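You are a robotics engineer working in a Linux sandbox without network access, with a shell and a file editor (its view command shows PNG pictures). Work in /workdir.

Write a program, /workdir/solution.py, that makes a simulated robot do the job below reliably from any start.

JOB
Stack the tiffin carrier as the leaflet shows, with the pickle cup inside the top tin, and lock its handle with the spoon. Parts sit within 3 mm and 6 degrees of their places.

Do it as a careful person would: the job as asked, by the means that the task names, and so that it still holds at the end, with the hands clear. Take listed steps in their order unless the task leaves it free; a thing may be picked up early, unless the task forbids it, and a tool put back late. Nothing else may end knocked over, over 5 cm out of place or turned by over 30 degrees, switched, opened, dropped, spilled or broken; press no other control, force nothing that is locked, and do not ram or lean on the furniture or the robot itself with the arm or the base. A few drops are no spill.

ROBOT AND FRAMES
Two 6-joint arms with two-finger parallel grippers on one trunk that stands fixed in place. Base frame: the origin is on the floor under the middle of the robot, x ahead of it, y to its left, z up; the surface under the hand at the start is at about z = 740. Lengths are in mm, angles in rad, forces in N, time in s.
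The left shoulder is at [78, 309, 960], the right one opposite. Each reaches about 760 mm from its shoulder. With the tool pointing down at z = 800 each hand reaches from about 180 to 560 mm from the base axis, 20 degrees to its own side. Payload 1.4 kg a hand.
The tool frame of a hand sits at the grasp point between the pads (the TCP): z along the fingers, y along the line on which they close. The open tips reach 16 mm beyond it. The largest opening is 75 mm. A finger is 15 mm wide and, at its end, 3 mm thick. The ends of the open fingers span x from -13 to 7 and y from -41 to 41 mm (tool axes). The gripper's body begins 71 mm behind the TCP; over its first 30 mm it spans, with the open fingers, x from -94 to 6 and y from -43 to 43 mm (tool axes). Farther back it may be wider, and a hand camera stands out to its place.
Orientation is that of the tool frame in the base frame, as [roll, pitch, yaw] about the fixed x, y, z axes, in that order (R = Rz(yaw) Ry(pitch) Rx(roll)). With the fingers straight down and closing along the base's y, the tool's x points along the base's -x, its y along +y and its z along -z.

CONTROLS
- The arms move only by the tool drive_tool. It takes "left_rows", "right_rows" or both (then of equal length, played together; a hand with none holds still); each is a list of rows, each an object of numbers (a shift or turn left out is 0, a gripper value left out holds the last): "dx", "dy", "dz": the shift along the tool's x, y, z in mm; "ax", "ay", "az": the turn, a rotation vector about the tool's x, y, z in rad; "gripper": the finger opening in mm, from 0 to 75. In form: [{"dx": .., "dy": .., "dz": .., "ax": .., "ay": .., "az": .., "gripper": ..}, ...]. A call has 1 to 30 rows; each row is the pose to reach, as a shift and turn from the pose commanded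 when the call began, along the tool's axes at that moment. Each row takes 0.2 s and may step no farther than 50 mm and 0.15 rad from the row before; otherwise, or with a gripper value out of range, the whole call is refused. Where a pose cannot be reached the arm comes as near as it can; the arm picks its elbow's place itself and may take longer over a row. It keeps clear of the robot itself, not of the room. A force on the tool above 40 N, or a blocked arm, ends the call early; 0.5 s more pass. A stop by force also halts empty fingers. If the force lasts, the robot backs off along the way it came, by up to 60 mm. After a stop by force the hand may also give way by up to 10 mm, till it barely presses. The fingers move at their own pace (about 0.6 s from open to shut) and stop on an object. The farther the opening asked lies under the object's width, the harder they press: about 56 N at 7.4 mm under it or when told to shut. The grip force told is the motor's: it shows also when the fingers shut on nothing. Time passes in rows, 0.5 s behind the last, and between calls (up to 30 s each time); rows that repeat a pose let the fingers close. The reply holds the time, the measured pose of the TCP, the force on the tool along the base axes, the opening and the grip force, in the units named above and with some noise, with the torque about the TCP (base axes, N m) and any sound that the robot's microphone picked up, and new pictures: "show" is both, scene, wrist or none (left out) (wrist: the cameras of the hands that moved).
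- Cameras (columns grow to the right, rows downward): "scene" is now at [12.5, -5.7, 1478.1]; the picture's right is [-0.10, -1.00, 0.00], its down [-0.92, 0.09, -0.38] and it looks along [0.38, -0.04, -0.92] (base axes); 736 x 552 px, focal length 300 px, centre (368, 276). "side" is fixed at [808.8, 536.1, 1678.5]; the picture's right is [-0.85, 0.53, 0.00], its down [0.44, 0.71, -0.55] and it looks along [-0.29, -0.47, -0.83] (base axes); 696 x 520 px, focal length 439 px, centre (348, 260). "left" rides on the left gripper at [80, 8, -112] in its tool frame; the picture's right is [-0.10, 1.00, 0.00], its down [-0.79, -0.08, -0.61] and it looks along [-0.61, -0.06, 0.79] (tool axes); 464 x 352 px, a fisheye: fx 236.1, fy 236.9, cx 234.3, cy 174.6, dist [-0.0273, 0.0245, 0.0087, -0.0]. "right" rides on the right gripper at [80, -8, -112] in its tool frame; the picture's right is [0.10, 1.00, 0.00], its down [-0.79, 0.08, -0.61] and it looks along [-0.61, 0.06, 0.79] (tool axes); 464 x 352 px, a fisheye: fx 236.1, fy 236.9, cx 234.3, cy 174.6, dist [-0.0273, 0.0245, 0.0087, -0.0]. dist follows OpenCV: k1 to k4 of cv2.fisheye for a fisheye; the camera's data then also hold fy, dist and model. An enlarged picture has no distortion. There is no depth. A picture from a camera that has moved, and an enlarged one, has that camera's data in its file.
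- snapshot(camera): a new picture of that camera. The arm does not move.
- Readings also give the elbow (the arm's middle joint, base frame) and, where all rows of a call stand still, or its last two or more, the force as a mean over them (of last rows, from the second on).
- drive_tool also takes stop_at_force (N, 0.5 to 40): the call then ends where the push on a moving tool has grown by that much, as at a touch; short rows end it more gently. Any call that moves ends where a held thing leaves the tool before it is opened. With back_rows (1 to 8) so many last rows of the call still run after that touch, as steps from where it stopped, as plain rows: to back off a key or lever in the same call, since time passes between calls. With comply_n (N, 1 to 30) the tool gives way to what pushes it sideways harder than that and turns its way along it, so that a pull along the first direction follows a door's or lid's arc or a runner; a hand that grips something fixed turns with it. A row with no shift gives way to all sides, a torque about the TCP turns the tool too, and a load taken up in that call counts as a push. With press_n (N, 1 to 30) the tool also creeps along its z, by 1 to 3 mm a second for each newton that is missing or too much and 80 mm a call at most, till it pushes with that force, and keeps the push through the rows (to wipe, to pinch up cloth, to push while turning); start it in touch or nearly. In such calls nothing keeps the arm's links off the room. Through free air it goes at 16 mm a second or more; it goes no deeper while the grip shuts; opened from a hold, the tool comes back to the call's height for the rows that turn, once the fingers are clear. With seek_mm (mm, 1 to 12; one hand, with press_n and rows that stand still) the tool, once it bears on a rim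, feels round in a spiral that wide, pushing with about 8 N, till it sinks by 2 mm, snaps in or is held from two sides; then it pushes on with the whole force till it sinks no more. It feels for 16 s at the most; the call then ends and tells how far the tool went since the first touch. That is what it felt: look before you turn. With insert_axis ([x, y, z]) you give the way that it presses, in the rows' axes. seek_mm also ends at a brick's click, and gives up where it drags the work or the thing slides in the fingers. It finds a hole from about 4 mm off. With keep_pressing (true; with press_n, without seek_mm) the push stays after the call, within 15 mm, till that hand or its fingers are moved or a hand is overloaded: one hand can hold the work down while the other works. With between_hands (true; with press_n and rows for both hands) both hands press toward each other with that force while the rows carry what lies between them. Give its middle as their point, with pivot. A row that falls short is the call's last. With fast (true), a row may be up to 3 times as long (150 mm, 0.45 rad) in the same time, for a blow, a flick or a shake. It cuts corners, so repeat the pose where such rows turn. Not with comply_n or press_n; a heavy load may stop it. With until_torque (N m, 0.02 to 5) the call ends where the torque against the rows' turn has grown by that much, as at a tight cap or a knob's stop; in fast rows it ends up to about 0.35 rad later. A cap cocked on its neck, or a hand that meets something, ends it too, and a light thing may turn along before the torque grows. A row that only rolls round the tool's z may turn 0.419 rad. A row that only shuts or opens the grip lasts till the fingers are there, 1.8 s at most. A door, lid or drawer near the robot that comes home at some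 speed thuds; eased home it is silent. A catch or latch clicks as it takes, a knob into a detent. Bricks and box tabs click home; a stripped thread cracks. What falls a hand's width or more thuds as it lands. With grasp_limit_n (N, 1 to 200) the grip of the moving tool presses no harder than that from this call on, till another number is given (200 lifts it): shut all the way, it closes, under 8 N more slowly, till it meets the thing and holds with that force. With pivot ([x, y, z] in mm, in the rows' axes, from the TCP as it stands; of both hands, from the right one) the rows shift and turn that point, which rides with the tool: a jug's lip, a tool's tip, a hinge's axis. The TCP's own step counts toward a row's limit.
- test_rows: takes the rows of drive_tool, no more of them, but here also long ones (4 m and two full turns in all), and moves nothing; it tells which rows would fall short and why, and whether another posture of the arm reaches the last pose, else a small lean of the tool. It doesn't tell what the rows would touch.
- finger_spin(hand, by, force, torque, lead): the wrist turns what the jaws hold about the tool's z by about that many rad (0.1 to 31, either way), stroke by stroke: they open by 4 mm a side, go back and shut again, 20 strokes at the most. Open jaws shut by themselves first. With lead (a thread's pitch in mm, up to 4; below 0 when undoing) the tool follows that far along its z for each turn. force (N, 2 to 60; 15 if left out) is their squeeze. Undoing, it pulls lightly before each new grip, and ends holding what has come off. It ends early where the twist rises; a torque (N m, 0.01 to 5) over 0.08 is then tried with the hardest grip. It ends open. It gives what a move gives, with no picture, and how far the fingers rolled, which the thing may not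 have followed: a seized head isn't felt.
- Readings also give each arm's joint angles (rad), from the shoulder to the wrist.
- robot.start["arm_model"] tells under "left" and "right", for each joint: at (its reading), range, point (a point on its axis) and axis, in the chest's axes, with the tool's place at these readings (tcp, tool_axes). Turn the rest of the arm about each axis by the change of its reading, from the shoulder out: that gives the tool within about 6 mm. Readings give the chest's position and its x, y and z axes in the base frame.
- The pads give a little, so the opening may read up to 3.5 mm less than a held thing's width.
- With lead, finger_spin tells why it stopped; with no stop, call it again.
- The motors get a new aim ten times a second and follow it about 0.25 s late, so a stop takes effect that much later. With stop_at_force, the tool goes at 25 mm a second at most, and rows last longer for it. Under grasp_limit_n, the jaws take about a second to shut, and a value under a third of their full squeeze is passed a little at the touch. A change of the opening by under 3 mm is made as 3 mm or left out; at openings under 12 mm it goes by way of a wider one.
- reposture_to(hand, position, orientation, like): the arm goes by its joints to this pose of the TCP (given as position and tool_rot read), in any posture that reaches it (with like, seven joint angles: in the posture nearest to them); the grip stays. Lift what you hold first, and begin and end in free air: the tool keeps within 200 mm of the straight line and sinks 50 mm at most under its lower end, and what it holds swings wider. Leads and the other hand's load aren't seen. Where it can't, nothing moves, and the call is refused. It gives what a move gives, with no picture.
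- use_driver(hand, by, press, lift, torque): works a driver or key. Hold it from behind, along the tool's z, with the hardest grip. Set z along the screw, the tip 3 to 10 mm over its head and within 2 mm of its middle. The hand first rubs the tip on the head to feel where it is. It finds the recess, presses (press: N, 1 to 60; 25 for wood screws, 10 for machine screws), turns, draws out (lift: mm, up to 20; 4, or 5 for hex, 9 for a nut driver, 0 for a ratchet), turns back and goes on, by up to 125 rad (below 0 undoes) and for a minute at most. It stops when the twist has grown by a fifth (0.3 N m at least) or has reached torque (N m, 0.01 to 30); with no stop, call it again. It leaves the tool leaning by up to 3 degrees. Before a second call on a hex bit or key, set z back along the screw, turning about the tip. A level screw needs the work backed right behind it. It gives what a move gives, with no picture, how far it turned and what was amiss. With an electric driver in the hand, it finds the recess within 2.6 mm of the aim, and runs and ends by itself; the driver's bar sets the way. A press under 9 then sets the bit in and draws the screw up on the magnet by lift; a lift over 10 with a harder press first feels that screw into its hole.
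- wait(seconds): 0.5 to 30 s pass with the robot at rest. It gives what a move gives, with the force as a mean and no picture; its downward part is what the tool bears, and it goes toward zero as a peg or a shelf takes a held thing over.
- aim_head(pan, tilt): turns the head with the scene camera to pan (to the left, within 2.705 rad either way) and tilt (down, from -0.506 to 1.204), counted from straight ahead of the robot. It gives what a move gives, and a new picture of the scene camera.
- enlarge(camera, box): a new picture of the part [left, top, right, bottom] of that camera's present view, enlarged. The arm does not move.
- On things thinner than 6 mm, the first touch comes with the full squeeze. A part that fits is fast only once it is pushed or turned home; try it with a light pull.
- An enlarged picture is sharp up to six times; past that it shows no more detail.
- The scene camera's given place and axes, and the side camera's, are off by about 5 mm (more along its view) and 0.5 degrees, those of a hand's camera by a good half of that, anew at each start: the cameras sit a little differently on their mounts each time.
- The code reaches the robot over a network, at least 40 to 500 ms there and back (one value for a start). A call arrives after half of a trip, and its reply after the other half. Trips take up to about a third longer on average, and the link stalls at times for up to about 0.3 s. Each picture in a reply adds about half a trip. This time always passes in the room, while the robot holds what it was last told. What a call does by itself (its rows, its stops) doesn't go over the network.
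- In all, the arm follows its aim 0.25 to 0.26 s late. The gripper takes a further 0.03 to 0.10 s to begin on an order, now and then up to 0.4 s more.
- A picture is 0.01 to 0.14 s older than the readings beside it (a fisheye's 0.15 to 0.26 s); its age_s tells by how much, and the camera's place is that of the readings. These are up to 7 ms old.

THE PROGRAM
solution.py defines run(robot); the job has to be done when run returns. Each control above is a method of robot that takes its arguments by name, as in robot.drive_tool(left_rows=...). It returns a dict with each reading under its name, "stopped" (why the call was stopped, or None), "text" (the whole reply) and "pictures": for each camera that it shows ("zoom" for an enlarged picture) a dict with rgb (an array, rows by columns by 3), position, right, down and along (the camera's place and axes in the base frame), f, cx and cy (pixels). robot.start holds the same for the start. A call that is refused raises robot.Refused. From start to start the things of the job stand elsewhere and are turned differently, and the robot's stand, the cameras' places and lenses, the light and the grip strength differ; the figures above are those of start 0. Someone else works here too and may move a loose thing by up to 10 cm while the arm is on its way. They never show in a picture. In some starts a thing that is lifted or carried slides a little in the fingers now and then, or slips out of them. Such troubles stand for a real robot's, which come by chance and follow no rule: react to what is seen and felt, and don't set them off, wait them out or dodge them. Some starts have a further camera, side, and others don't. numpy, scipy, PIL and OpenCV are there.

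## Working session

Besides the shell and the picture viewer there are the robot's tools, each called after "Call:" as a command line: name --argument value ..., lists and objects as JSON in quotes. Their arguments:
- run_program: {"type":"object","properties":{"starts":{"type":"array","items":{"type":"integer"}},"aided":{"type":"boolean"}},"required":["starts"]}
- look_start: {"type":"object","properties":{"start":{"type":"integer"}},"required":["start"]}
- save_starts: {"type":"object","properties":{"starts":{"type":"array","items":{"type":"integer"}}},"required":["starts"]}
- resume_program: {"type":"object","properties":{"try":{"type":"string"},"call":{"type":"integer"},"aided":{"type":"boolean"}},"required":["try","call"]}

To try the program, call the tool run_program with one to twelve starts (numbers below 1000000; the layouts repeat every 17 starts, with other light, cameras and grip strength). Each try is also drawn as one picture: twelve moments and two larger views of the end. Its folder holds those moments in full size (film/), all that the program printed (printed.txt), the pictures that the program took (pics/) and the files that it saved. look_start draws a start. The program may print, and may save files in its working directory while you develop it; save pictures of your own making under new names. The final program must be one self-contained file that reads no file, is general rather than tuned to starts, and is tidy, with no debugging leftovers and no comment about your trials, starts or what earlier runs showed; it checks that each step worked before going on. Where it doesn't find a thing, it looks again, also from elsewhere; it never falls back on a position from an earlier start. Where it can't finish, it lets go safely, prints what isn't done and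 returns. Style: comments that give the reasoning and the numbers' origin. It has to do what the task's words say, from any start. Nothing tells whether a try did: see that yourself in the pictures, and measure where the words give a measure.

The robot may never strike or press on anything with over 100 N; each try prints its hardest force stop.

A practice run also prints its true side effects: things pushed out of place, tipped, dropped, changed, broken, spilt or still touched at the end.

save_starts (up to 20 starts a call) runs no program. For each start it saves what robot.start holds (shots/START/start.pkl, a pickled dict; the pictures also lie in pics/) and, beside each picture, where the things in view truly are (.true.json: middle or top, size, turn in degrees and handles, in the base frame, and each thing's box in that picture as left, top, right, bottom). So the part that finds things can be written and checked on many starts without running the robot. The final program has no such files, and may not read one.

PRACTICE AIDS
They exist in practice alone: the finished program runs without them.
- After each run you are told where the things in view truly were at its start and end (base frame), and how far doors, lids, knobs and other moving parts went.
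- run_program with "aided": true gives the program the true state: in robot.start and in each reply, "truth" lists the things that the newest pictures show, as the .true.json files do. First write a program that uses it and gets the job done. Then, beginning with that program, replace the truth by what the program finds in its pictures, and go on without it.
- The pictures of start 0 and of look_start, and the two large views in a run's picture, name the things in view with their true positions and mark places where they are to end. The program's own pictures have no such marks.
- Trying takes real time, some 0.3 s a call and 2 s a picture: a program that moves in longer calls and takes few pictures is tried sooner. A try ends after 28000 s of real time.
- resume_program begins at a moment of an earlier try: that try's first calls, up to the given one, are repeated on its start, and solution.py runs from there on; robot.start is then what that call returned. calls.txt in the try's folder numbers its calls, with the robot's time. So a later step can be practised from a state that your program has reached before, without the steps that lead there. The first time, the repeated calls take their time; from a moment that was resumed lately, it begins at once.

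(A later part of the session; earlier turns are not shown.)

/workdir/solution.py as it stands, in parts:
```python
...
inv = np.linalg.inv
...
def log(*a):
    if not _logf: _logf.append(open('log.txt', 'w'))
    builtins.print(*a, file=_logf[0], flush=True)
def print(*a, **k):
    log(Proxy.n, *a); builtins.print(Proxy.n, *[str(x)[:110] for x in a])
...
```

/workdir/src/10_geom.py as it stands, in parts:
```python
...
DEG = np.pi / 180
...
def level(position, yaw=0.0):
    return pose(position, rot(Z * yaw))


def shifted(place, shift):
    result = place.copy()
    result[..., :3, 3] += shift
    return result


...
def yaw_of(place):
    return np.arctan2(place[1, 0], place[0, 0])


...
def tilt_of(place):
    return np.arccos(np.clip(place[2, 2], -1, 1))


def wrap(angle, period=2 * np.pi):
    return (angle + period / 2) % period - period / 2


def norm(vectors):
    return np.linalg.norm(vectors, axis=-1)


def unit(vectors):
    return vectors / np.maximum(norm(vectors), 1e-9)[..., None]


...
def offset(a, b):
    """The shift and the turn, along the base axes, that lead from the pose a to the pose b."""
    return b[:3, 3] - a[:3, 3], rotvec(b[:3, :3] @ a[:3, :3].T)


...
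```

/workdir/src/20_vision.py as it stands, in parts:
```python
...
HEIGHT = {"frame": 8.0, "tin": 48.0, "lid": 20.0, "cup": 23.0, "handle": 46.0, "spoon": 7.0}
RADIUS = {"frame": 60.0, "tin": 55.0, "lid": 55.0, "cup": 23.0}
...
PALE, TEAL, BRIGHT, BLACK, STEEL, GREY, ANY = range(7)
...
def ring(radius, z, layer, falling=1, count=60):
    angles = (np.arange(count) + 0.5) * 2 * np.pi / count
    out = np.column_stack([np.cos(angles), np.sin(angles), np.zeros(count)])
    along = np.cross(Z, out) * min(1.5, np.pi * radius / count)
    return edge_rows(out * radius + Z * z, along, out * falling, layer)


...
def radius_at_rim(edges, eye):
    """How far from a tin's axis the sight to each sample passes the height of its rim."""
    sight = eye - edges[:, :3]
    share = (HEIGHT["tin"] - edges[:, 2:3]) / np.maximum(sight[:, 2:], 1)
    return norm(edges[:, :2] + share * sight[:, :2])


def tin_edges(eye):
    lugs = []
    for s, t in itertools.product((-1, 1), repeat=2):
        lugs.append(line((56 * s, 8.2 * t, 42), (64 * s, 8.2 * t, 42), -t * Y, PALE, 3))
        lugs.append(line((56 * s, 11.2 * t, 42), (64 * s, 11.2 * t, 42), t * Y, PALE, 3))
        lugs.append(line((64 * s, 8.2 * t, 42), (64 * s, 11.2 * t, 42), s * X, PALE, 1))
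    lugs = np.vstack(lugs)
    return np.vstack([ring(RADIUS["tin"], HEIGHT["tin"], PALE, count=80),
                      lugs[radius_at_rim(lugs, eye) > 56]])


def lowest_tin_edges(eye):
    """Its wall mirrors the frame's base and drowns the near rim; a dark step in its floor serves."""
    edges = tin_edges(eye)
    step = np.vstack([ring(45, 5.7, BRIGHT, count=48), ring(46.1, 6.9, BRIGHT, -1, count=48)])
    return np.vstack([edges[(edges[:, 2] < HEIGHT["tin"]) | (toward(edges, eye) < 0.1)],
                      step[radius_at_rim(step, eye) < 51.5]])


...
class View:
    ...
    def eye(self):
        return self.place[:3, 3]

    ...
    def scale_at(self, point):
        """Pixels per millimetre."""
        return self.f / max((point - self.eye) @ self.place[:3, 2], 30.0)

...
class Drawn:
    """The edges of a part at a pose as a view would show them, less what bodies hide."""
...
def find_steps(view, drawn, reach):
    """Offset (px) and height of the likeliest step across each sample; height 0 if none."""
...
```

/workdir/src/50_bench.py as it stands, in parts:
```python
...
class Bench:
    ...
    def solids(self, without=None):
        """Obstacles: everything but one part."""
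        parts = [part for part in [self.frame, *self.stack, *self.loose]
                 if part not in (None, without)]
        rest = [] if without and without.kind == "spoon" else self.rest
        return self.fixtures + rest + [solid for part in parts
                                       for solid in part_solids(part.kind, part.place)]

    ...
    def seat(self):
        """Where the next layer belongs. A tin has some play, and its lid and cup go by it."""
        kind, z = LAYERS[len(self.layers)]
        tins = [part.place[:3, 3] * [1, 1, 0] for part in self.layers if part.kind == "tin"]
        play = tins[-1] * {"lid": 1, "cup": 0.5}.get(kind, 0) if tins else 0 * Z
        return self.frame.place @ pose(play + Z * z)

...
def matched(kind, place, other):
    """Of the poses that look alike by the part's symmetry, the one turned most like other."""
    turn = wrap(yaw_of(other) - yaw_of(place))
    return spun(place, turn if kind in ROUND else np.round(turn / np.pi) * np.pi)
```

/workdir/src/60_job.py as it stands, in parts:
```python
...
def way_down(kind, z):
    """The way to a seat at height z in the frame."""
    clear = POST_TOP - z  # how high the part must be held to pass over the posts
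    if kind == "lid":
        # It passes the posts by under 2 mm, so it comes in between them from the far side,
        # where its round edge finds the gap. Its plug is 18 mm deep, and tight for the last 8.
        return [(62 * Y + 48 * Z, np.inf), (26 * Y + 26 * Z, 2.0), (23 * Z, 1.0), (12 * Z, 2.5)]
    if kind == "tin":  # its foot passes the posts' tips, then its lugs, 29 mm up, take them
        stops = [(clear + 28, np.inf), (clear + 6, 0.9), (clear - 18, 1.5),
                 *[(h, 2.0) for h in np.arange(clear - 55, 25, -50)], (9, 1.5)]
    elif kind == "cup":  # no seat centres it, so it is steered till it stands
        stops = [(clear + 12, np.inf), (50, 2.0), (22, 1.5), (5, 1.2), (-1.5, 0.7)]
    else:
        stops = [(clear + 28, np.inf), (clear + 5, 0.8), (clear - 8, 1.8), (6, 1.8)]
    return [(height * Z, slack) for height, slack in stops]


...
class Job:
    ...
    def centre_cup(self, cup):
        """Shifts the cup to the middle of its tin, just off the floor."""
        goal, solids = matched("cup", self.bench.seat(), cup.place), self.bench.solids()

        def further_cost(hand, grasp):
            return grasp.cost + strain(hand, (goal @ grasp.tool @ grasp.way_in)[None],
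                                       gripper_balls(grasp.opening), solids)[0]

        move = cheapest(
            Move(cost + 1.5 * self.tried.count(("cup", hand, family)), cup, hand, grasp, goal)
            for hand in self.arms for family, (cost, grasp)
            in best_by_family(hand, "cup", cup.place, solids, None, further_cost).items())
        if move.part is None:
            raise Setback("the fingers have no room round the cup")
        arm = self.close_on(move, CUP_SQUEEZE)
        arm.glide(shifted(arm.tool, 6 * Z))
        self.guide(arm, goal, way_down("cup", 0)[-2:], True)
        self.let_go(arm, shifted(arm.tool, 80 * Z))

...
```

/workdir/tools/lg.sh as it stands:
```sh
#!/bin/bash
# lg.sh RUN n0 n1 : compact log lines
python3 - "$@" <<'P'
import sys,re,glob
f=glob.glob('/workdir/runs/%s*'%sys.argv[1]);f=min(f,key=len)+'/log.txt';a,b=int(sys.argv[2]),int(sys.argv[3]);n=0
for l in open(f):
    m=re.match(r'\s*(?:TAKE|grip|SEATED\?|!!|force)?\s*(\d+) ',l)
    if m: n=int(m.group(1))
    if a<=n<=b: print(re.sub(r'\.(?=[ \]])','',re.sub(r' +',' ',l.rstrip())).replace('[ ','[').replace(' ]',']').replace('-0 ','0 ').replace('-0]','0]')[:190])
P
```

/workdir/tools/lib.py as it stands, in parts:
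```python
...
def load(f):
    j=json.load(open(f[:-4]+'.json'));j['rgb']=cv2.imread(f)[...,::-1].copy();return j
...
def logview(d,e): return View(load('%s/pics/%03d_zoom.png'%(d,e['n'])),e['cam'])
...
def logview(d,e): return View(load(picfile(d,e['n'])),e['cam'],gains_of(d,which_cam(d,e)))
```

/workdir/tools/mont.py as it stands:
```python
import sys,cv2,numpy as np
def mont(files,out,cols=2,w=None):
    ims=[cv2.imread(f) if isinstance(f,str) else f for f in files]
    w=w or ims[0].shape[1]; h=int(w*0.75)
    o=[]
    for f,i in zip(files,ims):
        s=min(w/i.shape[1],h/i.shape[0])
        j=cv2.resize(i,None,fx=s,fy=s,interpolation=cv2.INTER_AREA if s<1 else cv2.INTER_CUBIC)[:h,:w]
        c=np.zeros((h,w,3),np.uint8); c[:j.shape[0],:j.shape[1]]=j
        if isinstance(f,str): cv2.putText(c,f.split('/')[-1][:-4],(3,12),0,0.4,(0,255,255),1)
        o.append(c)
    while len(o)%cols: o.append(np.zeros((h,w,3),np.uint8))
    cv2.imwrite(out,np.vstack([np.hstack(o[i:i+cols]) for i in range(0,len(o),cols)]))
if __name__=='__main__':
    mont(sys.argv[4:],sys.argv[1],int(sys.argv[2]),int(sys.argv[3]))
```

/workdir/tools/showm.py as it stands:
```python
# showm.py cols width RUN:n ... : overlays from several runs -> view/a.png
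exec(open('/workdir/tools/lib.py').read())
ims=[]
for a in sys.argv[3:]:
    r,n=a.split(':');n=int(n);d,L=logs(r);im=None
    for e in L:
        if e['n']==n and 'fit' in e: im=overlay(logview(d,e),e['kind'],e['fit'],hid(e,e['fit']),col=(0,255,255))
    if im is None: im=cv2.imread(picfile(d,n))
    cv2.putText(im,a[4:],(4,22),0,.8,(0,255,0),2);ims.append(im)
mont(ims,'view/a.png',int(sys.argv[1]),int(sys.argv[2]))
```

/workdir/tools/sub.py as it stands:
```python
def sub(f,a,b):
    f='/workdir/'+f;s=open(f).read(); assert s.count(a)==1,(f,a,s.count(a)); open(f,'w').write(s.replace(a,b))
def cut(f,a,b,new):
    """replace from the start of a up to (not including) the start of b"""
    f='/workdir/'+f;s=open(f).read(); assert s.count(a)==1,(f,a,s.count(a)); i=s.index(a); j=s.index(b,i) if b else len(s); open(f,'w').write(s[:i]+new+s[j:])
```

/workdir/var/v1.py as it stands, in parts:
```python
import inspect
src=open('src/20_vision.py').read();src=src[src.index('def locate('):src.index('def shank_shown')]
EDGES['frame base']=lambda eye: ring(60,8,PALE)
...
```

View /workdir/view/a.png

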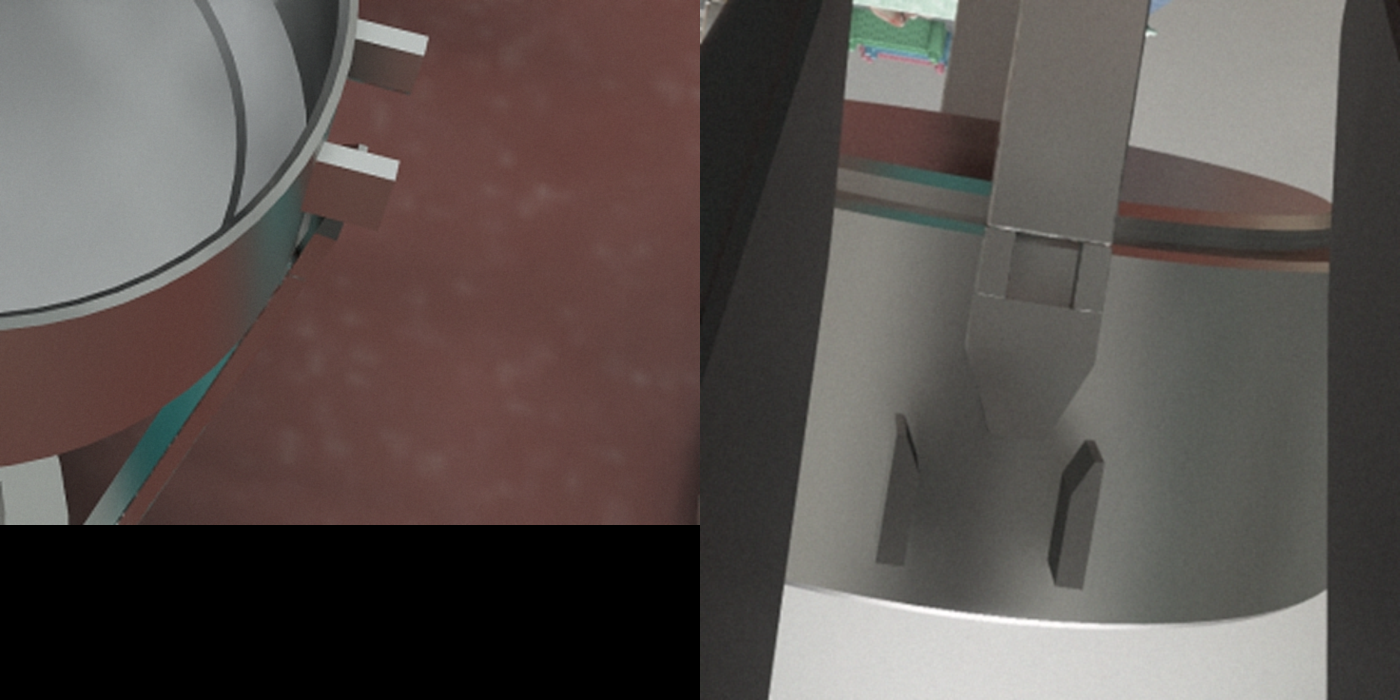

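```bash
cd /workdir; cat tools/lib.py | head -40; cat > tools/t_swerve.py <<'E'
import glob,pickle,re,sys,numpy as np
sys.path.insert(0,'/workdir')
from solution import *
from collections import defaultdict
R=defaultdict(list)
for d in sorted(glob.glob('runs/04[03456]_*')+glob.glob('runs/039_*')):
    try: L=pickle.load(open(d+'/log.pkl','rb'))
    except Exception: continue
    prev=None;hand=None
    for i,e in enumerate(L):
        if e['who']=='seen': hand=e['hand']
        if e['who']=='watch' and e['kind'].startswith('tin') and i+2<len(L) and L[i+2].get('kind')=='frame' and L[i+2]['who']=='watch':
            P=inv(L[i+2]['fit'])@e['fit']
            if prev is not None and e['n']-prev[0]<7:
                dz=prev[1][2,3]-P[2,3]
                if dz>15: R[hand,int(round(prev[1][2,3]/8)*8)].append((e['n']-prev[0]-2,*(P[:2,3]-prev[1][:2,3]),*P[:2,3]))
            prev=(e['n'],P)
for k in sorted(R):
    a=np.array(R[k]); 
    if len(a)<12: continue
    b=a[a[:,0]==0]
    builtins.print(k,len(a),'swung %.2f'%(a[:,0]>0).mean(),'direct: d',b[:,1:3].mean(0).round(2),b[:,1:3].std(0).round(2),'abs',b[:,3:].mean(0).round(2),b[:,3:].std(0).round(2))
E
python3 tools/t_swerve.py
```

```text
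import pickle,json,time,glob,sys,os
os.chdir('/workdir')
for f in sorted(glob.glob('src/[1-3]*.py')): exec(compile(open(f).read(),f,'exec'))
np.set_printoptions(precision=1,suppress=True,linewidth=190)
sys.path.insert(0,'tools')
from mont import mont
def load(f):
    j=json.load(open(f[:-4]+'.json'));j['rgb']=cv2.imread(f)[...,::-1].copy();return j
def view_of(f):
    p=load(f);return View(p,camera_place(p),white_balance(p))
def overlay(view,kind,place,bodies=(),im=None,k=1,col=(0,255,0)):
    if im is None:
        im=np.clip(view.rgb[...,::-1]*1.2,0,255).astype(np.uint8).copy()
        if k!=1: im=cv2.resize(im,None,fx=k,fy=k,interpolation=cv2.INTER_CUBIC)
    d=Drawn(kind,place,view,bodies)
    for p,a in zip(d.pixels,d.along):
        q=lambda x:tuple(np.rint(((x+.5)*k-.5)*16).astype(int).tolist())
        cv2.line(im,q(p-a*.6),q(p+a*.6),col,1,cv2.LINE_AA,4)
    return im
def cal(kind):
    return [(P,View(load(f),C),f) for k,P,f,C in pickle.load(open('tools/cal.pkl','rb')) if k==kind]
FLAT=(50,50,.01,1e-4,1e-4,.3)
def crop(im,view,pts,k=1,m=10):
    p=view.project(pts)*k;a=np.maximum(p.min(0)-m,0).astype(int);b=(p.max(0)+m).astype(int);return im[a[1]:b[1],a[0]:b[0]]
def sharp_score(kind,C,spread=FLAT):
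    s=0
    for P,v,*b in C:
        b=b[0] if b and not isinstance(b[0],str) else []
        fit=refine(kind,P,[(v,b)],spread,(1.6,1.0,.8));d=Drawn(kind,fit.place,v,b);sc=v.scale_at(d.points.mean(0))
        o,h=find_steps(v,d,1.2*sc);s+=np.mean((h>0)/(1+(o/sc/.3)**2))
    return s/len(C)
def tune(kind,make,p,C,spread=FLAT,steps=(.6,.3,.15)):
    def ev(p):
        EDGES[kind]=lambda eye:make(eye,**p);return sharp_score(kind,C,spread)
    best=ev(p);print(round(best,3))
    for st in steps:
        for rep in range(3):
            ch=False
            for k in p:
                for sg in(1,-1):
('left', 72) 49 swung 0.67 direct: d [0.  0.1] [0.5 0.9] abs [ 0.  -0.2] [0.4 0.5]
('left', 120) 57 swung 0.56 direct: d [0.1 0.2] [0.8 0.6] abs [-0.1 -0.2] [0.6 0.4]
('left', 128) 52 swung 0.60 direct: d [-0.2 -0.3] [0.5 0.6] abs [ 0.  -0.4] [0.6 0.5]
('left', 160) 149 swung 0.48 direct: d [0.1 0.1] [0.6 0.8] abs [ 0.1 -0.2] [0.5 0.4]
('left', 184) 152 swung 0.29 direct: d [-0.  0.] [0.5 0.7] abs [ 0.  -0.3] [0.5 0.6]
('left', 200) 92 swung 0.99 direct: d [ 2.1 -2.2] [0. 0.] abs [ 0.8 -0.3] [0. 0.]
('left', 208) 30 swung 1.00 direct: d [nan nan] [nan nan] abs [nan nan] [nan nan]
('right', 72) 24 swung 0.88 direct: d [0.  0.2] [0.4 0.6] abs [-0.   0.1] [0.4 0.4]
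('right', 120) 16 swung 0.75 direct: d [-0.4  0.6] [0.3 0.8] abs [ 0.1 -0.1] [0.5 0.6]
('right', 128) 20 swung 0.55 direct: d [ 0.2 -0.4] [0.5 0.6] abs [-0.2 -0.4] [0.6 0.5]
('right', 160) 66 swung 0.44 direct: d [0.1 0.4] [0.6 0.8] abs [ 0.1 -0.1] [0.6 0.5]
('right', 184) 66 swung 0.24 direct: d [ 0.1 -0.1] [0.5 0.6] abs [ 0.1 -0.6] [0.5 0.7]
('right', 200) 45 swung 0.98 direct: d [2.4 1.6] [0. 0.] abs [0.5 0.1] [0. 0.]/workdir/tools/t_swerve.py:22: RuntimeWarning: Mean of empty slice.
  builtins.print(k,len(a),'swung %.2f'%(a[:,0]>0).mean(),'direct: d',b[:,1:3].mean(0).round(2),b[:,1:3].std(0).round(2),'abs',b[:,3:].mean(0).round(2),b[:,3:].std(0).round(2))
numpy/_core/_methods.py:136: RuntimeWarning: invalid value encountered in divide
  ret = um.true_divide(
numpy/_core/_methods.py:222: RuntimeWarning: Degrees of freedom <= 0 for slice
  ret = _var(a, axis=axis, dtype=dtype, out=out, ddof=ddof,
numpy/_core/_methods.py:180: RuntimeWarning: invalid value encountered in divide
  arrmean = um.true_divide(arrmean, div, out=arrmean,
numpy/_core/_methods.py:211: RuntimeWarning: invalid value encountered in divide
  ret = um.true_divide(
```

```bash
cd /workdir; python3 - <<'E'
exec(open('tools/sub.py').read())
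sub('src/60_job.py','''    if kind == "tin":  # its foot passes the posts' tips, then its lugs, 29 mm up, take them
        stops = [(clear + 28, np.inf), (clear + 6, 0.9), (clear - 18, 1.5),
                 *[(h, 2.0) for h in np.arange(clear - 55, 25, -50)], (9, 1.5)]''','''    if kind == "tin":
        # Its foot passes the posts' tips, and then its lugs, 29 mm up, take them. A tip may
        # catch there, so that step is too short to wedge it.
        stops = [(clear + 28, np.inf), (clear + 6, 0.9), (clear - 23, 1.2), (clear - 34, 1.3),
                 *[(height, 2.0) for height in np.arange(clear - 80, 25, -50)], (9, 1.5)]''')
E
cat > tools/t_cupe.py <<'E'
import glob,pickle,sys,numpy as np
np.set_printoptions(precision=1,suppress=True,linewidth=200)
A=[]
for d in sorted(glob.glob('runs/04[03456]_*')+glob.glob('runs/039_*')+[g for a in sys.argv[1:] for g in glob.glob('runs/'+a)]):
    try: L=pickle.load(open(d+'/log.pkl','rb'))
    except Exception: continue
    def rel(T):
        c=[t for t in T if t['name']=='pickle cup'];f=[t for t in T if t['name']=='tiffin frame'];t=[t for t in T if t['name']=='tiffin tin' and 858<t['centre'][2]<866]
        if c and f and t and c[0]['centre'][2]<857: c=np.array(c[0]['centre'][:2]); return np.r_[c-f[0]['centre'][:2],c-t[0]['centre'][:2]]
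    ex=[i for i,e in enumerate(L) if e['who']=='examine' and e['kind']=='cup in tin']
    if not ex: continue
    i=ex[-1]; fr=[e for e in L[:i] if e['who']=='examine' and e['kind']=='frame'][-1]
    est=(L[i]['fit']-fr['fit'])[:2,3]
    seq=[r for r in (rel(e.get('truth') or []) for e in L[i:]) if r is not None]
    if not seq: continue
    A.append(np.r_[est,seq[0],seq[-1]])
    if max(np.hypot(*seq[-1][:2]),np.hypot(*seq[-1][2:]))>2.1: print(d[5:],'est',est,'first',seq[0],'last',seq[-1],len(seq))
A=np.array(A);print(len(A),A.mean(0).round(2).tolist(),A.std(0).round(2).tolist());print('est-true',(A[:,:2]-A[:,2:4]).mean(0),(A[:,:2]-A[:,2:4]).std(0))
E
python3 tools/t_cupe.py;  tools/lg.sh 046_start122 395 446 | grep -v "in hand" | cut -c1-150
```

```text
039_start34 est [2.  1.6] first [2. 2. 1. 1.] last [2. 2. 1. 1.] 180
039_start47 est [1.4 1. ] first [2. 1. 1. 1.] last [1. 2. 0. 1.] 190
039_start49 est [0.3 2. ] first [ 0.  2. -1.  1.] last [ 0.  2. -1.  2.] 254
040_start39 est [ 1.6 -0. ] first [1. 0. 1. 0.] last [ 2. -1.  1.  1.] 294
040_start63 est [0.2 1.5] first [0. 1. 0. 2.] last [ 0.  1. -1.  2.] 195
040_start66 est [0.4 2.3] first [0. 2. 0. 1.] last [1. 2. 0. 1.] 364
043_start76 est [0.2 1.8] first [0. 2. 0. 2.] last [ 0.  1. -1.  2.] 170
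043_start83 est [0.5 0.9] first [1. 0. 0. 1.] last [1. 2. 0. 1.] 436
043_start89 est [0.8 0.2] first [1. 1. 0. 1.] last [2. 1. 1. 1.] 46
043_start91 est [1.1 0.7] first [1. 1. 0. 1.] last [1. 2. 0. 1.] 178
044_start103 est [1.4 0.3] first [1. 1. 0. 1.] last [2. 1. 0. 1.] 264
044_start104 est [0.4 1.8] first [1. 2. 0. 1.] last [1. 2. 0. 2.] 138
044_start108 est [ 1.1 -0.9] first [ 1. -1.  0. -1.] last [ 2. -1.  1. -1.] 144
044_start97 est [1.  1.9] first [1. 1. 0. 1.] last [1. 2. 0. 2.] 180
046_start122 est [-0.2 -1.4] first [-1. -2. -2. -1.] last [-1. -3. -1. -2.] 188
046_start127 est [0.2 1.6] first [ 1.  2. -1.  2.] last [ 0.  2. -1.  2.] 157
046_start128 est [-0.5  0.8] first [-1.  1. -1.  2.] last [-1.  1. -2.  1.] 176
046_start129 est [1.  1.5] first [1. 2. 0. 2.] last [1. 2. 0. 1.] 223
70 [0.87, 0.54, 0.8, 0.47, -0.17, 0.5, 0.84, 0.61, -0.06, 0.53] [0.58, 0.9, 0.65, 1.01, 0.61, 0.92, 0.71, 1.02, 0.65, 0.95]
est-true [0.1 0.1] [0.4 0.5]
 396 sight_part tin 0.82/0.58 [374.4 -0.1 837.5] t0.1 y-91 d[-0.1 -0.1 -0.5] r[-0.1 0 0] F[-2 2 -1] T 370 -4 838 y-92 t0
 400 sight_part tin 0.81/0.59 [374.1 -0.2 838.5] t0.1 y-91 d[-0.4 -0.2 0.5] r[0.1 0 0] F[3 -1 -1] T 370 -4 838 y-92 t0
 402 sight_part tin 0.82/0.60 [374.9 -0.1 837.6] t0.1 y-91 d[0.4 -0.1 -0.3] r[-0.1 0.1 0] F[0 0 1] T 370 -4 838 y-92 t0
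 grip 403 58 -> 58.1 shift [9.4 15.6 -5.9] skew [4.8 0.8 0.5] sag [0.2 -2.5 3.7 -2.5 0.9 -0.1] F [-0.1 -0.8 -0.3]
 407 examine frame 0.85/0.57 [373.9 0.4 740.2] t0.2 y-91 d[-0.3 -0.2 0.1] r[0 0.1 0] F[1 2 1] T 369 -3 740 y-91 t0
 408 examine cup in tin 0.96/0.96 [373.7 -1 842.4] t0.7 y-91 d[-0.6 -1.1 -0.3] r[0.3 0.5 0] F[1 2 1] T 368 -5 842 y31 t0
SEATED? 408 5 cup [-0.6 -1.1 -0.3] [0.3 0.5 0]
 -> True
TAKE 409 t=726 lid left [350.4 231 740] -> [374.4 -0.1 868.3] lean 20 cost 3.3 None
 grip 410 36 -> 35.9 shift [0 0 0] skew [0 0 0] sag [0.1 -1.2 1.8 -1.3 0.5 -0.1] F [0.3 0.6 1.1]
 412 sight_part lid 0.95/0.78 [349.7 217.8 744.2] t4.0 y0 d[-0.7 -13.1 4.2] r[-2.8 -2.9 0] F[-2 0 0] T 345 227 740 y165 t0
 414 sight_part lid 0.97/0.80 [349.7 229.7 741] t0.3 y0 d[-0.7 -1.3 1] r[-0.2 0.2 0] F[-1 0 1] T 345 227 740 y165 t0
 416 sight_part lid 0.97/0.70 [350.2 231.7 739.9] t0.1 y0 d[-0.1 0.7 -0.1] r[-0.1 0.1 0] F[0 0 2] T 345 227 740 y165 t0
 grip 417 0 -> 18.5 shift [5 9.9 -3.5] skew [3 2.6 0] sag [0.1 -0.6 0.9 -0.6 0.2 0] F [-0.3 0.6 1.9]
 419 sight_load lid 1.00/0.68 [347.9 230.6 769.9] t0.5 y0 d[-0.1 -0.2 0.1] r[-0.1 0 0] F[0 0 -2] T 343 227 769 y165 t1
 421 sight_load lid 0.90/0.61 [436.2 -1.4 918.3] t0.3 y28 d[0.1 0 0] r[0 0 0] F[-1 2 0] T 439 10 912 y-166 t4
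 422 watch lid 0.93/0.58 [444.2 14 912.9] t4.5 y28 d[8.1 15.4 -5.4] r[4 1.7 0] F[-1 2 0] T 439 9 912 y-166 t4
 422 watch frame 0.85/0.58 [374 0.5 740.2] t0.2 y-91 d[0.1 0.1 0] r[0 0 0] F[-1 2 0] T 369 -3 740 y-91 t0
 426 watch lid 0.96/0.53 [400.4 0.8 891.2] t0.6 y29 d[0.7 0.7 -1.4] r[0.3 -0.4 0] F[1 -1 0] T 395 -3 890 y-166 t1
 426 watch frame 0.87/0.59 [374.1 0.5 740.2] t0.2 y-91 d[0.1 0 0] r[0 0 0] F[1 -1 0] T 369 -3 740 y-91 t0
 428 watch lid 0.95/0.50 [374.6 1.2 890] t0.7 y29 d[0.9 1.1 0] r[0.1 0 0] F[7 -5 2] T 369 -2 889 y-166 t0
 428 watch frame 0.85/0.55 [374.1 0.4 740.2] t0.2 y-91 d[0 -0.1 0] r[0 0 0] F[7 -5 2] T 369 -3 740 y-91 t0
 431 watch lid 0.93/0.49 [373.7 -1.2 891.5] t0.2 y29 d[-0.6 -1 0.4] r[0 -0.1 0] F[2 -2 0] T 369 -5 890 y-166 t0
 431 watch frame 0.84/0.51 [373.9 0.4 740.2] t0.2 y-91 d[-0.1 0 0] r[0 0 0] F[2 -2 0] T 369 -3 740 y-91 t0
 433 watch lid in tin 0.83/0.50 [374 -0.8 883.1] t0.4 y29 d[-0.2 -0.5 0.1] r[0.1 -0.4 0] F[2 -1 2] T 369 -4 882 y-166 t1
 433 watch frame 0.79/0.44 [373.9 0.3 740.2] t0.2 y-91 d[0 0 0] r[0 0 -0.1] F[2 -1 2] T 369 -3 740 y-91 t0
 force 435 [0.7 -0.4 18.9] [359.4, -8.9, 892.1]
 force 436 [-1.5 0 24.3] [357.3, -7.3, 889.3]
 force 437 [-0.4 -1.1 24.8] [356.7, -6.9, 885.7]
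 force 438 [-0.6 -0.7 25.5] [356.1, -6.8, 884.2]
 grip 440 36 -> 36.3 shift [9 14 -6.1] skew [4.4 0.7 0] sag [-0.1 -7.7 -2.3 -0.2 -0.2 0.1] F [-0.9 -0.1 1]
 444 examine frame 0.77/0.52 [374.4 0.7 740.2] t0.2 y-92 d[0.5 0.3 0] r[0 0 -0.5] F[2 3 2] T 369 -3 740 y-92 t0
 445 examine lid in tin 0.98/0.98 [375.1 0 868.6] t0.1 y-92 d[0.3 -0.3 0.2] r[0.1 -0.2 0] F[2 3 2] T 369 -4 868 y-169 t0
SEATED? 445 6 lid [0.3 -0.3 0.2] [0.1 -0.2 0]
 -> True
TAKE 446 t=793 handle left [306 -184 740] -> [374.9 0.7 888.3] lean 30 cost 5.6 along
```

```bash
cd /workdir; sed -n '40,80p' tools/lib.py; cat tools/regress.py
```

```text
                for sg in(1,-1):
                    moved=False
                    while True:
                        q={**p,k:round(p[k]+sg*st,2)};e=ev(q)
                        if e>best+1e-4: best,p,ch,moved=e,q,True,True
                        else: break
                    if moved: break
            if not ch: break
    print(round(best,3),p);ev(p);return p
def logs(run):
    d=min(glob.glob('runs/%s*'%run),key=len);return d,pickle.load(open(d+'/log.pkl','rb'))
def logview(d,e): return View(load('%s/pics/%03d_zoom.png'%(d,e['n'])),e['cam'])
def hid(e,P): return [apply(P,b) for b in e['k'].get('riders',())]+list(e['k'].get('bodies',()))
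def plot(series,w=600,h=450,title=''):
    im=np.full((h,w,3),255,np.uint8);A=np.vstack([np.c_[x,y] for x,y in series]);lo,hi=A.min(0),A.max(0);hi=hi+1e-9
    f=lambda p:(((p-lo)/(hi-lo)*[w-60,50-h])+[45,h-25]).astype(np.int32)
    for ax in(0,1):
        st=10**np.floor(np.log10((hi-lo)[ax]/2));st*=1 if (hi-lo)[ax]/st<10 else 2
        for g in np.arange(np.ceil(lo[ax]/st)*st,hi[ax],st):
            a,b=lo.copy(),hi.copy();a[ax]=b[ax]=g;cv2.line(im,f(a),f(b),(220,220,220));cv2.putText(im,'%g'%round(g,4),f(a)+([-8,15] if ax==0 else [-40,4]),0,.4,(0,0,0))
    for (x,y),c in zip(series,itertools.cycle([(200,0,0),(0,150,0),(0,0,220),(0,150,200),(150,0,150)])):
        P=f(np.c_[x,y]);cv2.polylines(im,[P],False,c,1,cv2.LINE_AA)
        for p in P: cv2.circle(im,p,2,c,-1)
    cv2.putText(im,title,(60,16),0,.5,(0,0,0));return im
def picfile(d,n):
    C=[l.split() for l in open(d+'/calls.txt')];C=[int(c[0]) for c in C if c[3] in('enlarge','snapshot','aim_head')]
    F=sorted((f for f in glob.glob(d+'/pics/*.png') if '/000_' not in f),key=lambda f:int(f.split('/')[-1].split('_')[0]));return F[C.index(n)-len(C)]
_G={}
def gains_of(d,cam):
    if (d,cam) not in _G:
        f=sorted(glob.glob(d+'/pics/00?_%s.png'%cam));_G[d,cam]=white_balance(load(f[0])) if f else 1
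    return _G[d,cam]
def which_cam(d,e):
    if e['cam'][2,3]>1300: return 'scene'
    if e['who']=='stereo': return 'left'
    if d not in _G: _G[d]=[x for x in pickle.load(open(d+'/log.pkl','rb')) if x['who']=='seen']
    return min(_G[d],key=lambda x:abs(x['n']-e['n'])+abs(norm(x['reading'][:3,3]-e['cam'][:3,3])-138)/10)['hand']
def logview(d,e): return View(load(picfile(d,e['n'])),e['cam'],gains_of(d,which_cam(d,e)))
# regress.py RUNGLOB kinds(comma) [who,..] : re-runs logged locate calls with the present code
import os;os.environ['OMP_NUM_THREADS']=os.environ['OPENBLAS_NUM_THREADS']='1'
exec(open('/workdir/tools/lib.py').read())
import multiprocessing,collections
cv2.setNumThreads(0)
kinds=sys.argv[2].split(',');who=sys.argv[3].split(',') if len(sys.argv)>3 else ['sight_part','sight_load','watch','examine']
J=[(d,e) for d in sorted(glob.glob('runs/'+sys.argv[1])) for e in pickle.load(open(d+'/log.pkl','rb')) if e['who'] in who and e['kind'] in kinds and (e['who']!='examine' or e['share']>.45)]
def one(i):
    d,e=J[i];f=locate(e['kind'],e['guess'],logview(d,e),*e['a'],**e['k']);return f.share,f.place
R=multiprocessing.Pool().map(one,range(len(J)));S=collections.defaultdict(list);out=[]
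for (d,e),(s,p) in zip(J,R):
    S[e['who'],e['kind']].append((e['share'],s));a,b=offset(e['fit'],p)
    if abs(s-e['share'])>.08 or norm(a)>2.5 or norm(b)>2.5*DEG: out.append((s-e['share'],'%s %d %s %s %.2f->%.2f d%s r%s'%(d[5:],e['n'],e['who'],e['kind'],e['share'],s,a,b/DEG)))
out.sort();print(len(out),'differ');[print(o) for _,o in (out if len(out)<22 else out[:12]+out[-8:])]
for k,v in S.items(): v=np.array(v);print(k,len(v),'mean %.3f %.3f'%tuple(v.mean(0)),'min %.2f %.2f'%tuple(v.min(0)))
```

```bash
cd /workdir; cat > tools/t_tinres.py <<'E'
# per-sample residuals of the tin model at the true pose (relative to the fitted frame), head views
exec(open('/workdir/tools/lib.py').read())
import collections
R=collections.defaultdict(list);B=collections.defaultdict(list)
for d in sorted(glob.glob('runs/04[56]_*')):
    L=pickle.load(open(d+'/log.pkl','rb'));fr=None
    for e in L:
        if e['who']=='examine' and e['kind']=='frame': fr=e
        if e.get('kind')=='tin' and e['who'] in('examine','watch') and e['share']>.8 and fr is not None and fr['n']>45 and norm((e['fit']-fr['fit'])[:2,3])<3 and tilt_of(e['fit'])<.7*DEG:
            tf=[t for t in fr['truth'] if t['name']=='tiffin frame'];tt=[t for t in e['truth'] if t['name']=='tiffin tin' and abs(t['centre'][2]-24-e['fit'][2,3])<5 and norm(np.array(t['centre'][:2])-e['fit'][:2,3])<30]
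            if not(tf and tt): continue
            P=e['fit'].copy();P[:3,3]=fr['fit'][:3,3]+np.array(tt[0]['centre'])-tf[0]['centre'];P[2,3]=tt[0]['centre'][2]-24
            key=e['who'],int(P[2,3]>830)
            B[key].append(e['fit'][:3,3]+24*e['fit'][:3,2]-P[:3,3]-24*Z)
            if e['who']=='watch' and e['n']%3: continue
            P=level(P[:3,3],wrap(yaw_of(P)+np.pi/2,np.pi)-np.pi/2)
            v=logview(d,e);dr=Drawn('tin',P,v);sc=v.scale_at(dr.points.mean(0));o,h=find_steps(v,dr,2*sc)
            if len(o)==108: R[key].append(np.where(h>0,o/sc,np.nan))
for k in sorted(R):
    a=np.array(R[k]);m=np.nanmedian(a,0);print(k,len(a),'bias',np.mean(B[k],0).round(2).tolist(),np.std(B[k],0).round(2).tolist());print(' ring',m[:80].reshape(-1,4).mean(1));print(' lugs',m[80:].reshape(4,7)[:,[1,4,6]].tolist() and m[80:].reshape(4,7)[:,[1,4,6]].ravel())
E
python3 tools/t_tinres.py 2>&1 | tail -20
```

```text
/workdir/tools/t_tinres.py:20: RuntimeWarning: All-NaN slice encountered
  a=np.array(R[k]);m=np.nanmedian(a,0);print(k,len(a),'bias',np.mean(B[k],0).round(2).tolist(),np.std(B[k],0).round(2).tolist());print(' ring',m[:80].reshape(-1,4).mean(1));print(' lugs',m[80:].reshape(4,7)[:,[1,4,6]].tolist() and m[80:].reshape(4,7)[:,[1,4,6]].ravel())
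('examine', 0) 18 bias [-0.58, 0.53, -0.35] [0.44, 0.4, 0.48]
 ring [-0.8 -1.1 -1.  -0.9 -0.7 -0.7 -0.5 -0.2  0.1  0.4  0.2  0.5  0.5  0.5  0.4  0.3  0.2  0.1 -0.1 -0.3]
 lugs [-0.5  0.7  0.3  0.5 -0.7  0.3 -0.9  1.  -0.4  1.2 -1.4 -0.3]
('examine', 1) 21 bias [-0.64, 0.27, -0.63] [0.6, 0.32, 0.48]
 ring [-0.7 -1.  -1.  -1.  -0.9 -0.8 -0.7 -0.4 -0.3 -0.1 -0.1  0.4  0.5  0.5  0.5  0.4  0.3  0.3  0.3 -0.1]
 lugs [-0.8  0.9  0.  -0.1  0.1  0.1 -1.2  1.3 -0.1 -0.5  0.6 -0.2]
('watch', 0) 15 bias [-0.94, 0.18, -0.45] [0.49, 0.38, 0.49]
 ring [-0.5 -0.8 -0.9 -0.9 -1.  -1.2 -0.7 -0.4 -0.2 -0.2  0.   0.6  0.8  1.   1.1  1.   0.8  0.6  0.2 -0.1]
 lugs [-1.2  1.4  0.1  0.8 -0.7  0.1 -1.3  1.3 -0.2  nan  nan -0. ]
('watch', 1) 93 bias [-0.87, 0.19, -0.12] [0.44, 0.44, 0.47]
 ring [-0.2 -0.5 -0.5 -0.5 -0.6 -0.6 -0.4 -0.2 -0.1  0.1  0.2  0.4  0.6  0.8  0.9  0.8  0.5  0.4  0.2 -0. ]
 lugs [-0.9  1.1  0.   0.9 -0.8  0.1 -0.9  1.  -0.2  0.9 -0.8 -0.1]
```

```bash
cd /workdir; cat tools/t_cupb.py | head -40; python3 tools/t_cupb.py 2>&1 | tail -12 | cut -c1-200
```

```text
exec(open('/workdir/tools/lib.py').read())
import re
R=[]
for d in sorted(glob.glob('runs/04[0345]_*')):
    try: L=pickle.load(open(d+'/log.pkl','rb'))
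    except: continue
    for m in re.finditer(r'SEATED\? (\d+) 5 cup \[([^\]]*)\].*\n\s+-> (\w+)',open(d+'/log.txt').read()):
        n=int(m[1]);est=np.array(m[2].split(),float)
        e=[e for e in L if e['n']==n and e.get('truth')]
        if not e: continue
        T=e[0]['truth'];c=[t for t in T if t['name']=='pickle cup'];f=[t for t in T if t['name']=='tiffin frame'];tin=[t for t in T if t['name']=='tiffin tin' and t['centre'][2]>850]
        if c and f and tin: R.append(np.r_[est[:2],np.subtract(c[0]['centre'],f[0]['centre'])[:2],np.subtract(c[0]['centre'],tin[0]['centre'])[:2],m[3]=='True'])
R=np.array(R);np.set_printoptions(precision=2)
print(len(R),'est',R[:,:2].mean(0),R[:,:2].std(0),'\ntrue-frame',R[:,2:4].mean(0),R[:,2:4].std(0),'\ntrue-tin',R[:,4:6].mean(0),R[:,4:6].std(0))
E=R[:,:2]-(R[:,2:4]+R[:,4:6])/2;print('err',E.mean(0),E.std(0));A=R[R[:,6]>0];print('accepted worst',np.sort(norm(A[:,2:4]))[-5:],np.sort(norm(A[:,4:6]))[-5:]);print(R[R[:,6]==0])
 [ 0.6 -2.1  0.  -3.   0.  -2.   0. ]
 [ 1.8 -0.5  1.  -1.   1.   0.   0. ]
 [ 1.8 -0.9  2.   0.   1.   0.   0. ]
 [ 1.7  0.6  2.   1.   1.   0.   0. ]
 [ 1.  -1.7  1.  -2.   0.  -2.   0. ]
 [ 1.   1.5  2.   2.   1.   1.   0. ]
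 [ 0.1  2.1  0.   2.  -1.   2.   0. ]
 [ 1.6  2.1  2.   2.   0.   2.   0. ]
 [ 1.7 -1.   2.  -1.   0.  -1.   0. ]
 [ 1.1  1.5  1.   1.   0.   1.   0. ]
 [ 0.9  2.4  1.   2.   0.   2.   0. ]
 [ 1.7  0.4  2.   0.   1.   0.   0. ]]
```

```bash
cd /workdir; cat > tools/t_cupc.py <<'E'
exec(open('/workdir/tools/lib.py').read())
import re,collections
R=collections.defaultdict(list)
for d in sorted(g for a in (sys.argv[1:] or ['04[03456]_*']) for g in glob.glob('runs/'+a)):
    try: L=pickle.load(open(d+'/log.pkl','rb'))
    except: continue
    for k,m in enumerate(re.finditer(r'SEATED\? (\d+) 5 cup \[([^\]]*)\].*\n\s+-> (\w+)',open(d+'/log.txt').read())):
        n=int(m[1]);est=np.array(m[2].split(),float)
        S=[e for e in L if e['who']=='seen' and e['n']<n and e['load']=='cup']
        if not S or n-S[-1]['n']>8: continue
        s=S[-1];T=s['tool'];y=unit(T[:3,1]*[1,1,0]);x=np.cross(Z,y)
        est=est-[.4*(len(sys.argv)<2),0,0]
        R[s['hand'],min(k,1)].append([est[0],est[1],est@x,est@y,np.arctan2(x[1],x[0])/DEG%360])
np.set_printoptions(precision=2)
for k in sorted(R): a=np.array(R[k]);print(k,len(a),a.mean(0),a.std(0))
E
python3 tools/t_cupc.py
```

```text
('left', 0) 53 [  0.15   0.95   0.87   0.44 107.32] [0.59 0.88 0.88 0.56 5.11]
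('left', 1) 5 [  1.28  -0.18  -0.47   1.22 103.57] [0.45 0.58 0.61 0.35 3.97]
('right', 0) 5 [  0.46  -1.3    1.34  -0.33 275.85] [0.17 0.51 0.49 0.18 4.24]
('right', 1) 16 [  0.84   0.    -0.33  -0.78 247.71] [0.64 0.49 0.58 0.54 3.53]
```

```bash
cd /workdir; grep -n "^def between" -A6 src/10_geom.py; python3 - <<'E'
exec(open('tools/sub.py').read())
sub('src/20_vision.py','''    lugs = np.vstack(lugs)
    return np.vstack([ring(RADIUS["tin"], HEIGHT["tin"], PALE, count=80),
                      lugs[radius_at_rim(lugs, eye) > 56]])
''','''    lugs = np.vstack(lugs)
    return drawn_nearer(np.vstack([ring(RADIUS["tin"], HEIGHT["tin"], PALE, count=80),
                                   lugs[radius_at_rim(lugs, eye) > 56]]), eye)
''')
sub('src/20_vision.py','''def tin_edges(eye):''','''def drawn_nearer(edges, eye):
    """Measured against the other parts, a tin's edges show 0.8 mm nearer than they are."""
    return edges + np.r_[0.8 * unit(eye[:2]), np.zeros(8)]


def tin_edges(eye):''')
sub('src/20_vision.py','''                      step[radius_at_rim(step, eye) < 51.5]])''','''                      drawn_nearer(step[radius_at_rim(step, eye) < 51.5], eye)])''')
sub('src/60_job.py','''        goal, solids = matched("cup", self.bench.seat(), cup.place), self.bench.solids()
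''','''        goal, solids = matched("cup", self.bench.seat(), cup.place), self.bench.solids()
        if len(self.tried) > 1:  # what one shift has left over, the next would leave too
            goal = shifted(goal, 0.4 * offset(cup.place, goal)[0] * [1, 1, 0])
''')
E
tools/lg.sh 046_start122 93 128 | cut -c1-160; echo;  tools/lg.sh 046_start124 252 296 | cut -c1-160
```

```text
95:def between(a, b, share):
96-    shift, turn = offset(a, b)
97-    return pose(a[:3, 3] + share * shift, rot(share * turn) @ a[:3, :3])
98-
99-
100-def straight(a, b):
101-    return [between(a, b, share) for share in np.linspace(0.08, 1, 12)]
TAKE 93 t=137 frame left [521.7 84.7 740.2] -> [370 0 740] lean 30 cost 1.2 90
 grip 94 24 -> 24.4 shift [0 0 0] skew [0 0 0] sag [0 -0.3 -0.7 -0.2 0.1 0] F [0.1 0.1 -1.5]
 96 sight_part frame 0.81/0.81 [525.8 59.7 753.2] t4.5 y6 d[4.1 -25 12.9] r[-3.7 -2.7 -0.9] F[-3 0 -1] T 517 80 740 y7 t0
 98 sight_part frame 0.82/0.82 [520.5 83.3 742.2] t0.3 y7 d[-1.2 -1.3 2] r[-0.2 0.1 0.2] F[4 -1 1] T 517 80 740 y7 t0
 101 sight_part frame 0.83/0.83 [522 85.7 739.8] t0.1 y7 d[0.3 1 -0.5] r[0 -0.1 0.2] F[1 0 0] T 517 80 740 y7 t0
 105 sight_part frame 0.68/0.68 [521 83.9 741.3] t0.5 y7 d[-0.8 -0.8 1.1] r[0 0.3 -0.1] F[2 -2 0] T 517 80 740 y7 t0
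 107 sight_part frame 0.71/0.71 [521.4 84.4 739.8] t0.2 y7 d[-0.4 -0.3 -0.5] r[0 0 0] F[-2 2 -1] T 517 80 740 y7 t0
 grip 108 0 -> 2.6 shift [6.6 10.4 -8.1] skew [3.9 2.3 0.7] sag [-0.5 -1.8 -3.7 0.5 1.3 1] F [-2.1 0.6 0.5]
 110 sight_load frame 0.76/0.66 [510.7 89.1 777.5] t2.2 y7 d[-0.1 -0.4 0.2] r[-0.1 0 0] F[1 0 -3] T 508 84 776 y7 t2
 in hand off [-0.2 -0.2 0.5] [0 -0.1 0]
 112 sight_load frame 0.76/0.66 [365.8 -1.7 783.2] t1.2 y88 d[-0.1 -0.2 -0.1] r[-0.1 0 -0.5] F[-2 2 -3] T 374 15 780 y89 t4
 in hand off [-0.1 -0.4 0.6] [0.3 -0.1 0.4]
 113 watch frame 0.49/0.39 [377.2 24.3 782.4] t2.8 y89 d[11.3 26 -0.8] r[2.4 1.1 0.5] F[-2 2 -3] T 374 15 780 y89 t4
113 Trying again: the frame isn't seen in the hand
 grip 121 24 -> 23.8 shift [6.6 10.4 -8.1] skew [3.9 2.3 0.7] sag [-1.1 -13.5 -9.5 -11.2 -1.3 -3.7] F [-1.9 0.7 -0.1]
 125 examine frame 0.99/0.50 [520.3 85.9 740.3] t0.2 y8 d[-1.4 1.2 0.1] r[0 0 0.7] F[2 2 1] T 515 82 740 y7 t0
 126 examine tin on frame 0.23/0.23 [513.4 87 749.6] t1.1 y9 d[-6.9 1.1 4.3] r[-1 -0.7 1.4] F[2 2 1] T 523 293 740 y-115 t0
 127 examine tin on frame 0.21/0.21 [504 83.6 773.6] t7.9 y9 d[-16.4 -2.3 6.3] r[-4.6 6.3 1.6] F[2 2 1] T 523 293 740 y-115 t0
TAKE 128 t=204 frame left [520.3 85.9 740.3] -> [370 0 740] lean 30 cost 2.5 180

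TAKE 252 t=460 lid right [406.5 -255.3 740] -> [413.5 0.7 821.7] lean 30 cost 3.9 None
 254 sight_part lid 0.98/0.94 [403.5 -250.6 745] t2.1 y0 d[-3 4.7 5] r[-1.5 -1.5 0] F[-1 -1 2] T 401 -255 740 y44 t0
 256 sight_part lid 1.00/0.86 [406.4 -257.8 740.2] t0.2 y0 d[-0.1 -2.5 0.2] r[-0.2 0.1 0] F[0 1 1] T 401 -255 740 y44 t0
 258 sight_part lid 1.00/0.84 [406.3 -255.4 740.1] t0.1 y0 d[-0.2 -0.2 0.1] r[-0.1 0 0] F[1 1 0] T 401 -255 740 y44 t0
 262 sight_part lid 0.98/0.76 [406.4 -254 739.9] t0.1 y0 d[-0.1 1.2 -0.1] r[0 -0.1 0] F[-1 -1 0] T 401 -255 740 y44 t0
 265 sight_part lid 0.97/0.73 [406.7 -255.7 739.8] t0.0 y0 d[0.2 -0.5 -0.2] r[0 0 0] F[-2 -1 0] T 401 -255 740 y44 t0
 grip 266 0 -> 18.3 shift [5 -4.9 -4.2] skew [1.8 1.4 0] sag [-0.2 -0.5 -3.3 1.6 -0.4 1.1] F [-1.2 0.3 0.9]
 268 sight_load lid 0.89/0.66 [405.5 -255.3 769.8] t0.8 y0 d[-0.2 0.2 0] r[0 0.1 0] F[-2 0 -2] T 400 -255 769 y44 t1
 in hand off [-0.5 0 0.1] [0.1 0.1 0]
 270 sight_load lid 0.97/0.72 [474.1 -0.4 869.9] t0.4 y48 d[0 0 0] r[0 0 0] F[0 -2 0] T 475 -11 861 y92 t4
 in hand off [-0.5 0 0.2] [0.1 0.1 0]
 271 watch lid 0.96/0.33 [476.9 -10.4 862.1] t4.1 y49 d[2.8 -10 -7.8] r[0.6 3.7 0] F[0 -2 0] T 475 -11 861 y92 t4
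 271 watch frame 0.92/0.66 [413 1.2 740] t0.1 y-92 d[0 -0.1 0] r[0 0 0] F[0 -2 0] T 410 1 740 y-92 t0
 275 watch lid 0.93/0.32 [438.1 0 843.1] t0.6 y48 d[-0.4 0.9 -1.6] r[-0.2 -0.3 0] F[-1 -1 -3] T 435 -1 842 y93 t1
 275 watch frame 0.91/0.58 [413.2 1.3 740] t0.1 y-92 d[0.1 0 0] r[0 0 0] F[-1 -1 -3] T 410 1 740 y-92 t0
 277 watch lid 0.97/0.34 [439.3 -1.2 845.1] t0.6 y48 d[-0.3 0.3 -0.5] r[0 -0.1 0] F[0 0 -3] T 436 -2 845 y92 t1
 277 watch frame 0.90/0.58 [413 1.2 740] t0.1 y-92 d[-0.1 0 0] r[0 0 0] F[0 0 -3] T 410 1 740 y-92 t0
 280 watch lid 0.49/0.15 [412.1 -1.3 845.9] t0.5 y48 d[-1.8 -2.2 0] r[0.2 -0.4 0] F[-1 0 0] T 413 -1 846 y92 t0
 281 sight_load lid 0.94/0.70 [413.8 0.8 845.9] t0.1 y48 d[0 0 0] r[0 0 0] F[-1 0 0] T 413 -1 846 y92 t0
 in hand off [-0.5 0 0.2] [0.1 0.1 -0.1]
 282 watch lid 0.00/0.00 [413.8 0.8 845.9] t0.1 y48 d[0 0 0] r[0 0 0] F[-1 0 0] T 413 -1 846 y92 t0
282 Trying again: the lid isn't seen in the hand
 grip 287 36 -> 36.3 shift [5 -4.9 -4.2] skew [1.8 1.4 0] sag [-0.6 -2.8 -0.5 -1.8 -1.4 0.4] F [-1.6 -1.6 1]
 292 examine frame 0.90/0.65 [413.1 0.8 740] t0.1 y-92 d[0.1 -0.4 0] r[0 0 -0.3] F[0 2 -2] T 410 0 740 y-93 t0
 293 examine lid in tin 0.48/0.48 [414.9 0.3 817.4] t1.0 y-92 d[1.5 0.1 -4.3] r[0 0.9 0] F[0 2 -2] T 410 -1 776 y-33 t0
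 294 examine lid 0.39/0.39 [408.9 2.1 830.1] t2.3 y-92 d[-4.6 1.9 -13.7] r[2.3 -0.7 0] F[0 2 -2] T 410 -1 776 y-33 t0
 296 examine lid 1.00/1.00 [406.1 -257 740] t0.0 y0 d[-1.9 2 0] r[0 0 0] F[0 2 -2] T 401 -257 740 y44 t0
TAKE 296 t=527 lid right [406.1 -257 740] -> [413.5 0.2 821.7] lean 20 cost 4.3 None
```

```bash
cd /workdir; python3 tools/showm.py 3 500 046_start122:113 046_start124:277 046_start124:280; grep -h " watch  *frame" runs/04[3456]*/log.txt | awk '{split($4,a,"/"); if ($0 ~ / 7[5-9][0-9]\.[0-9 ]\] t/) print a[1]}' | sort -n | head -12 | tr '\n' ' '; echo; grep -h " watch  *lid" runs/04[3456]*/log.txt | sed 's/lid in tin/lid/' | awk '{split($4,a,"/"); print a[2]}' | sort -n | head -24 | tr '\n' ' '
```

```text
0.49 0.62 0.64 0.68 0.70 0.83 0.85 0.88 0.88 0.89 0.89 0.89 
0.00 0.15 0.15 0.17 0.18 0.26 0.26 0.27 0.28 0.28 0.28 0.29 0.29 0.29 0.29 0.29 0.29 0.30 0.30 0.30 0.30 0.30 0.30 0.30 
```

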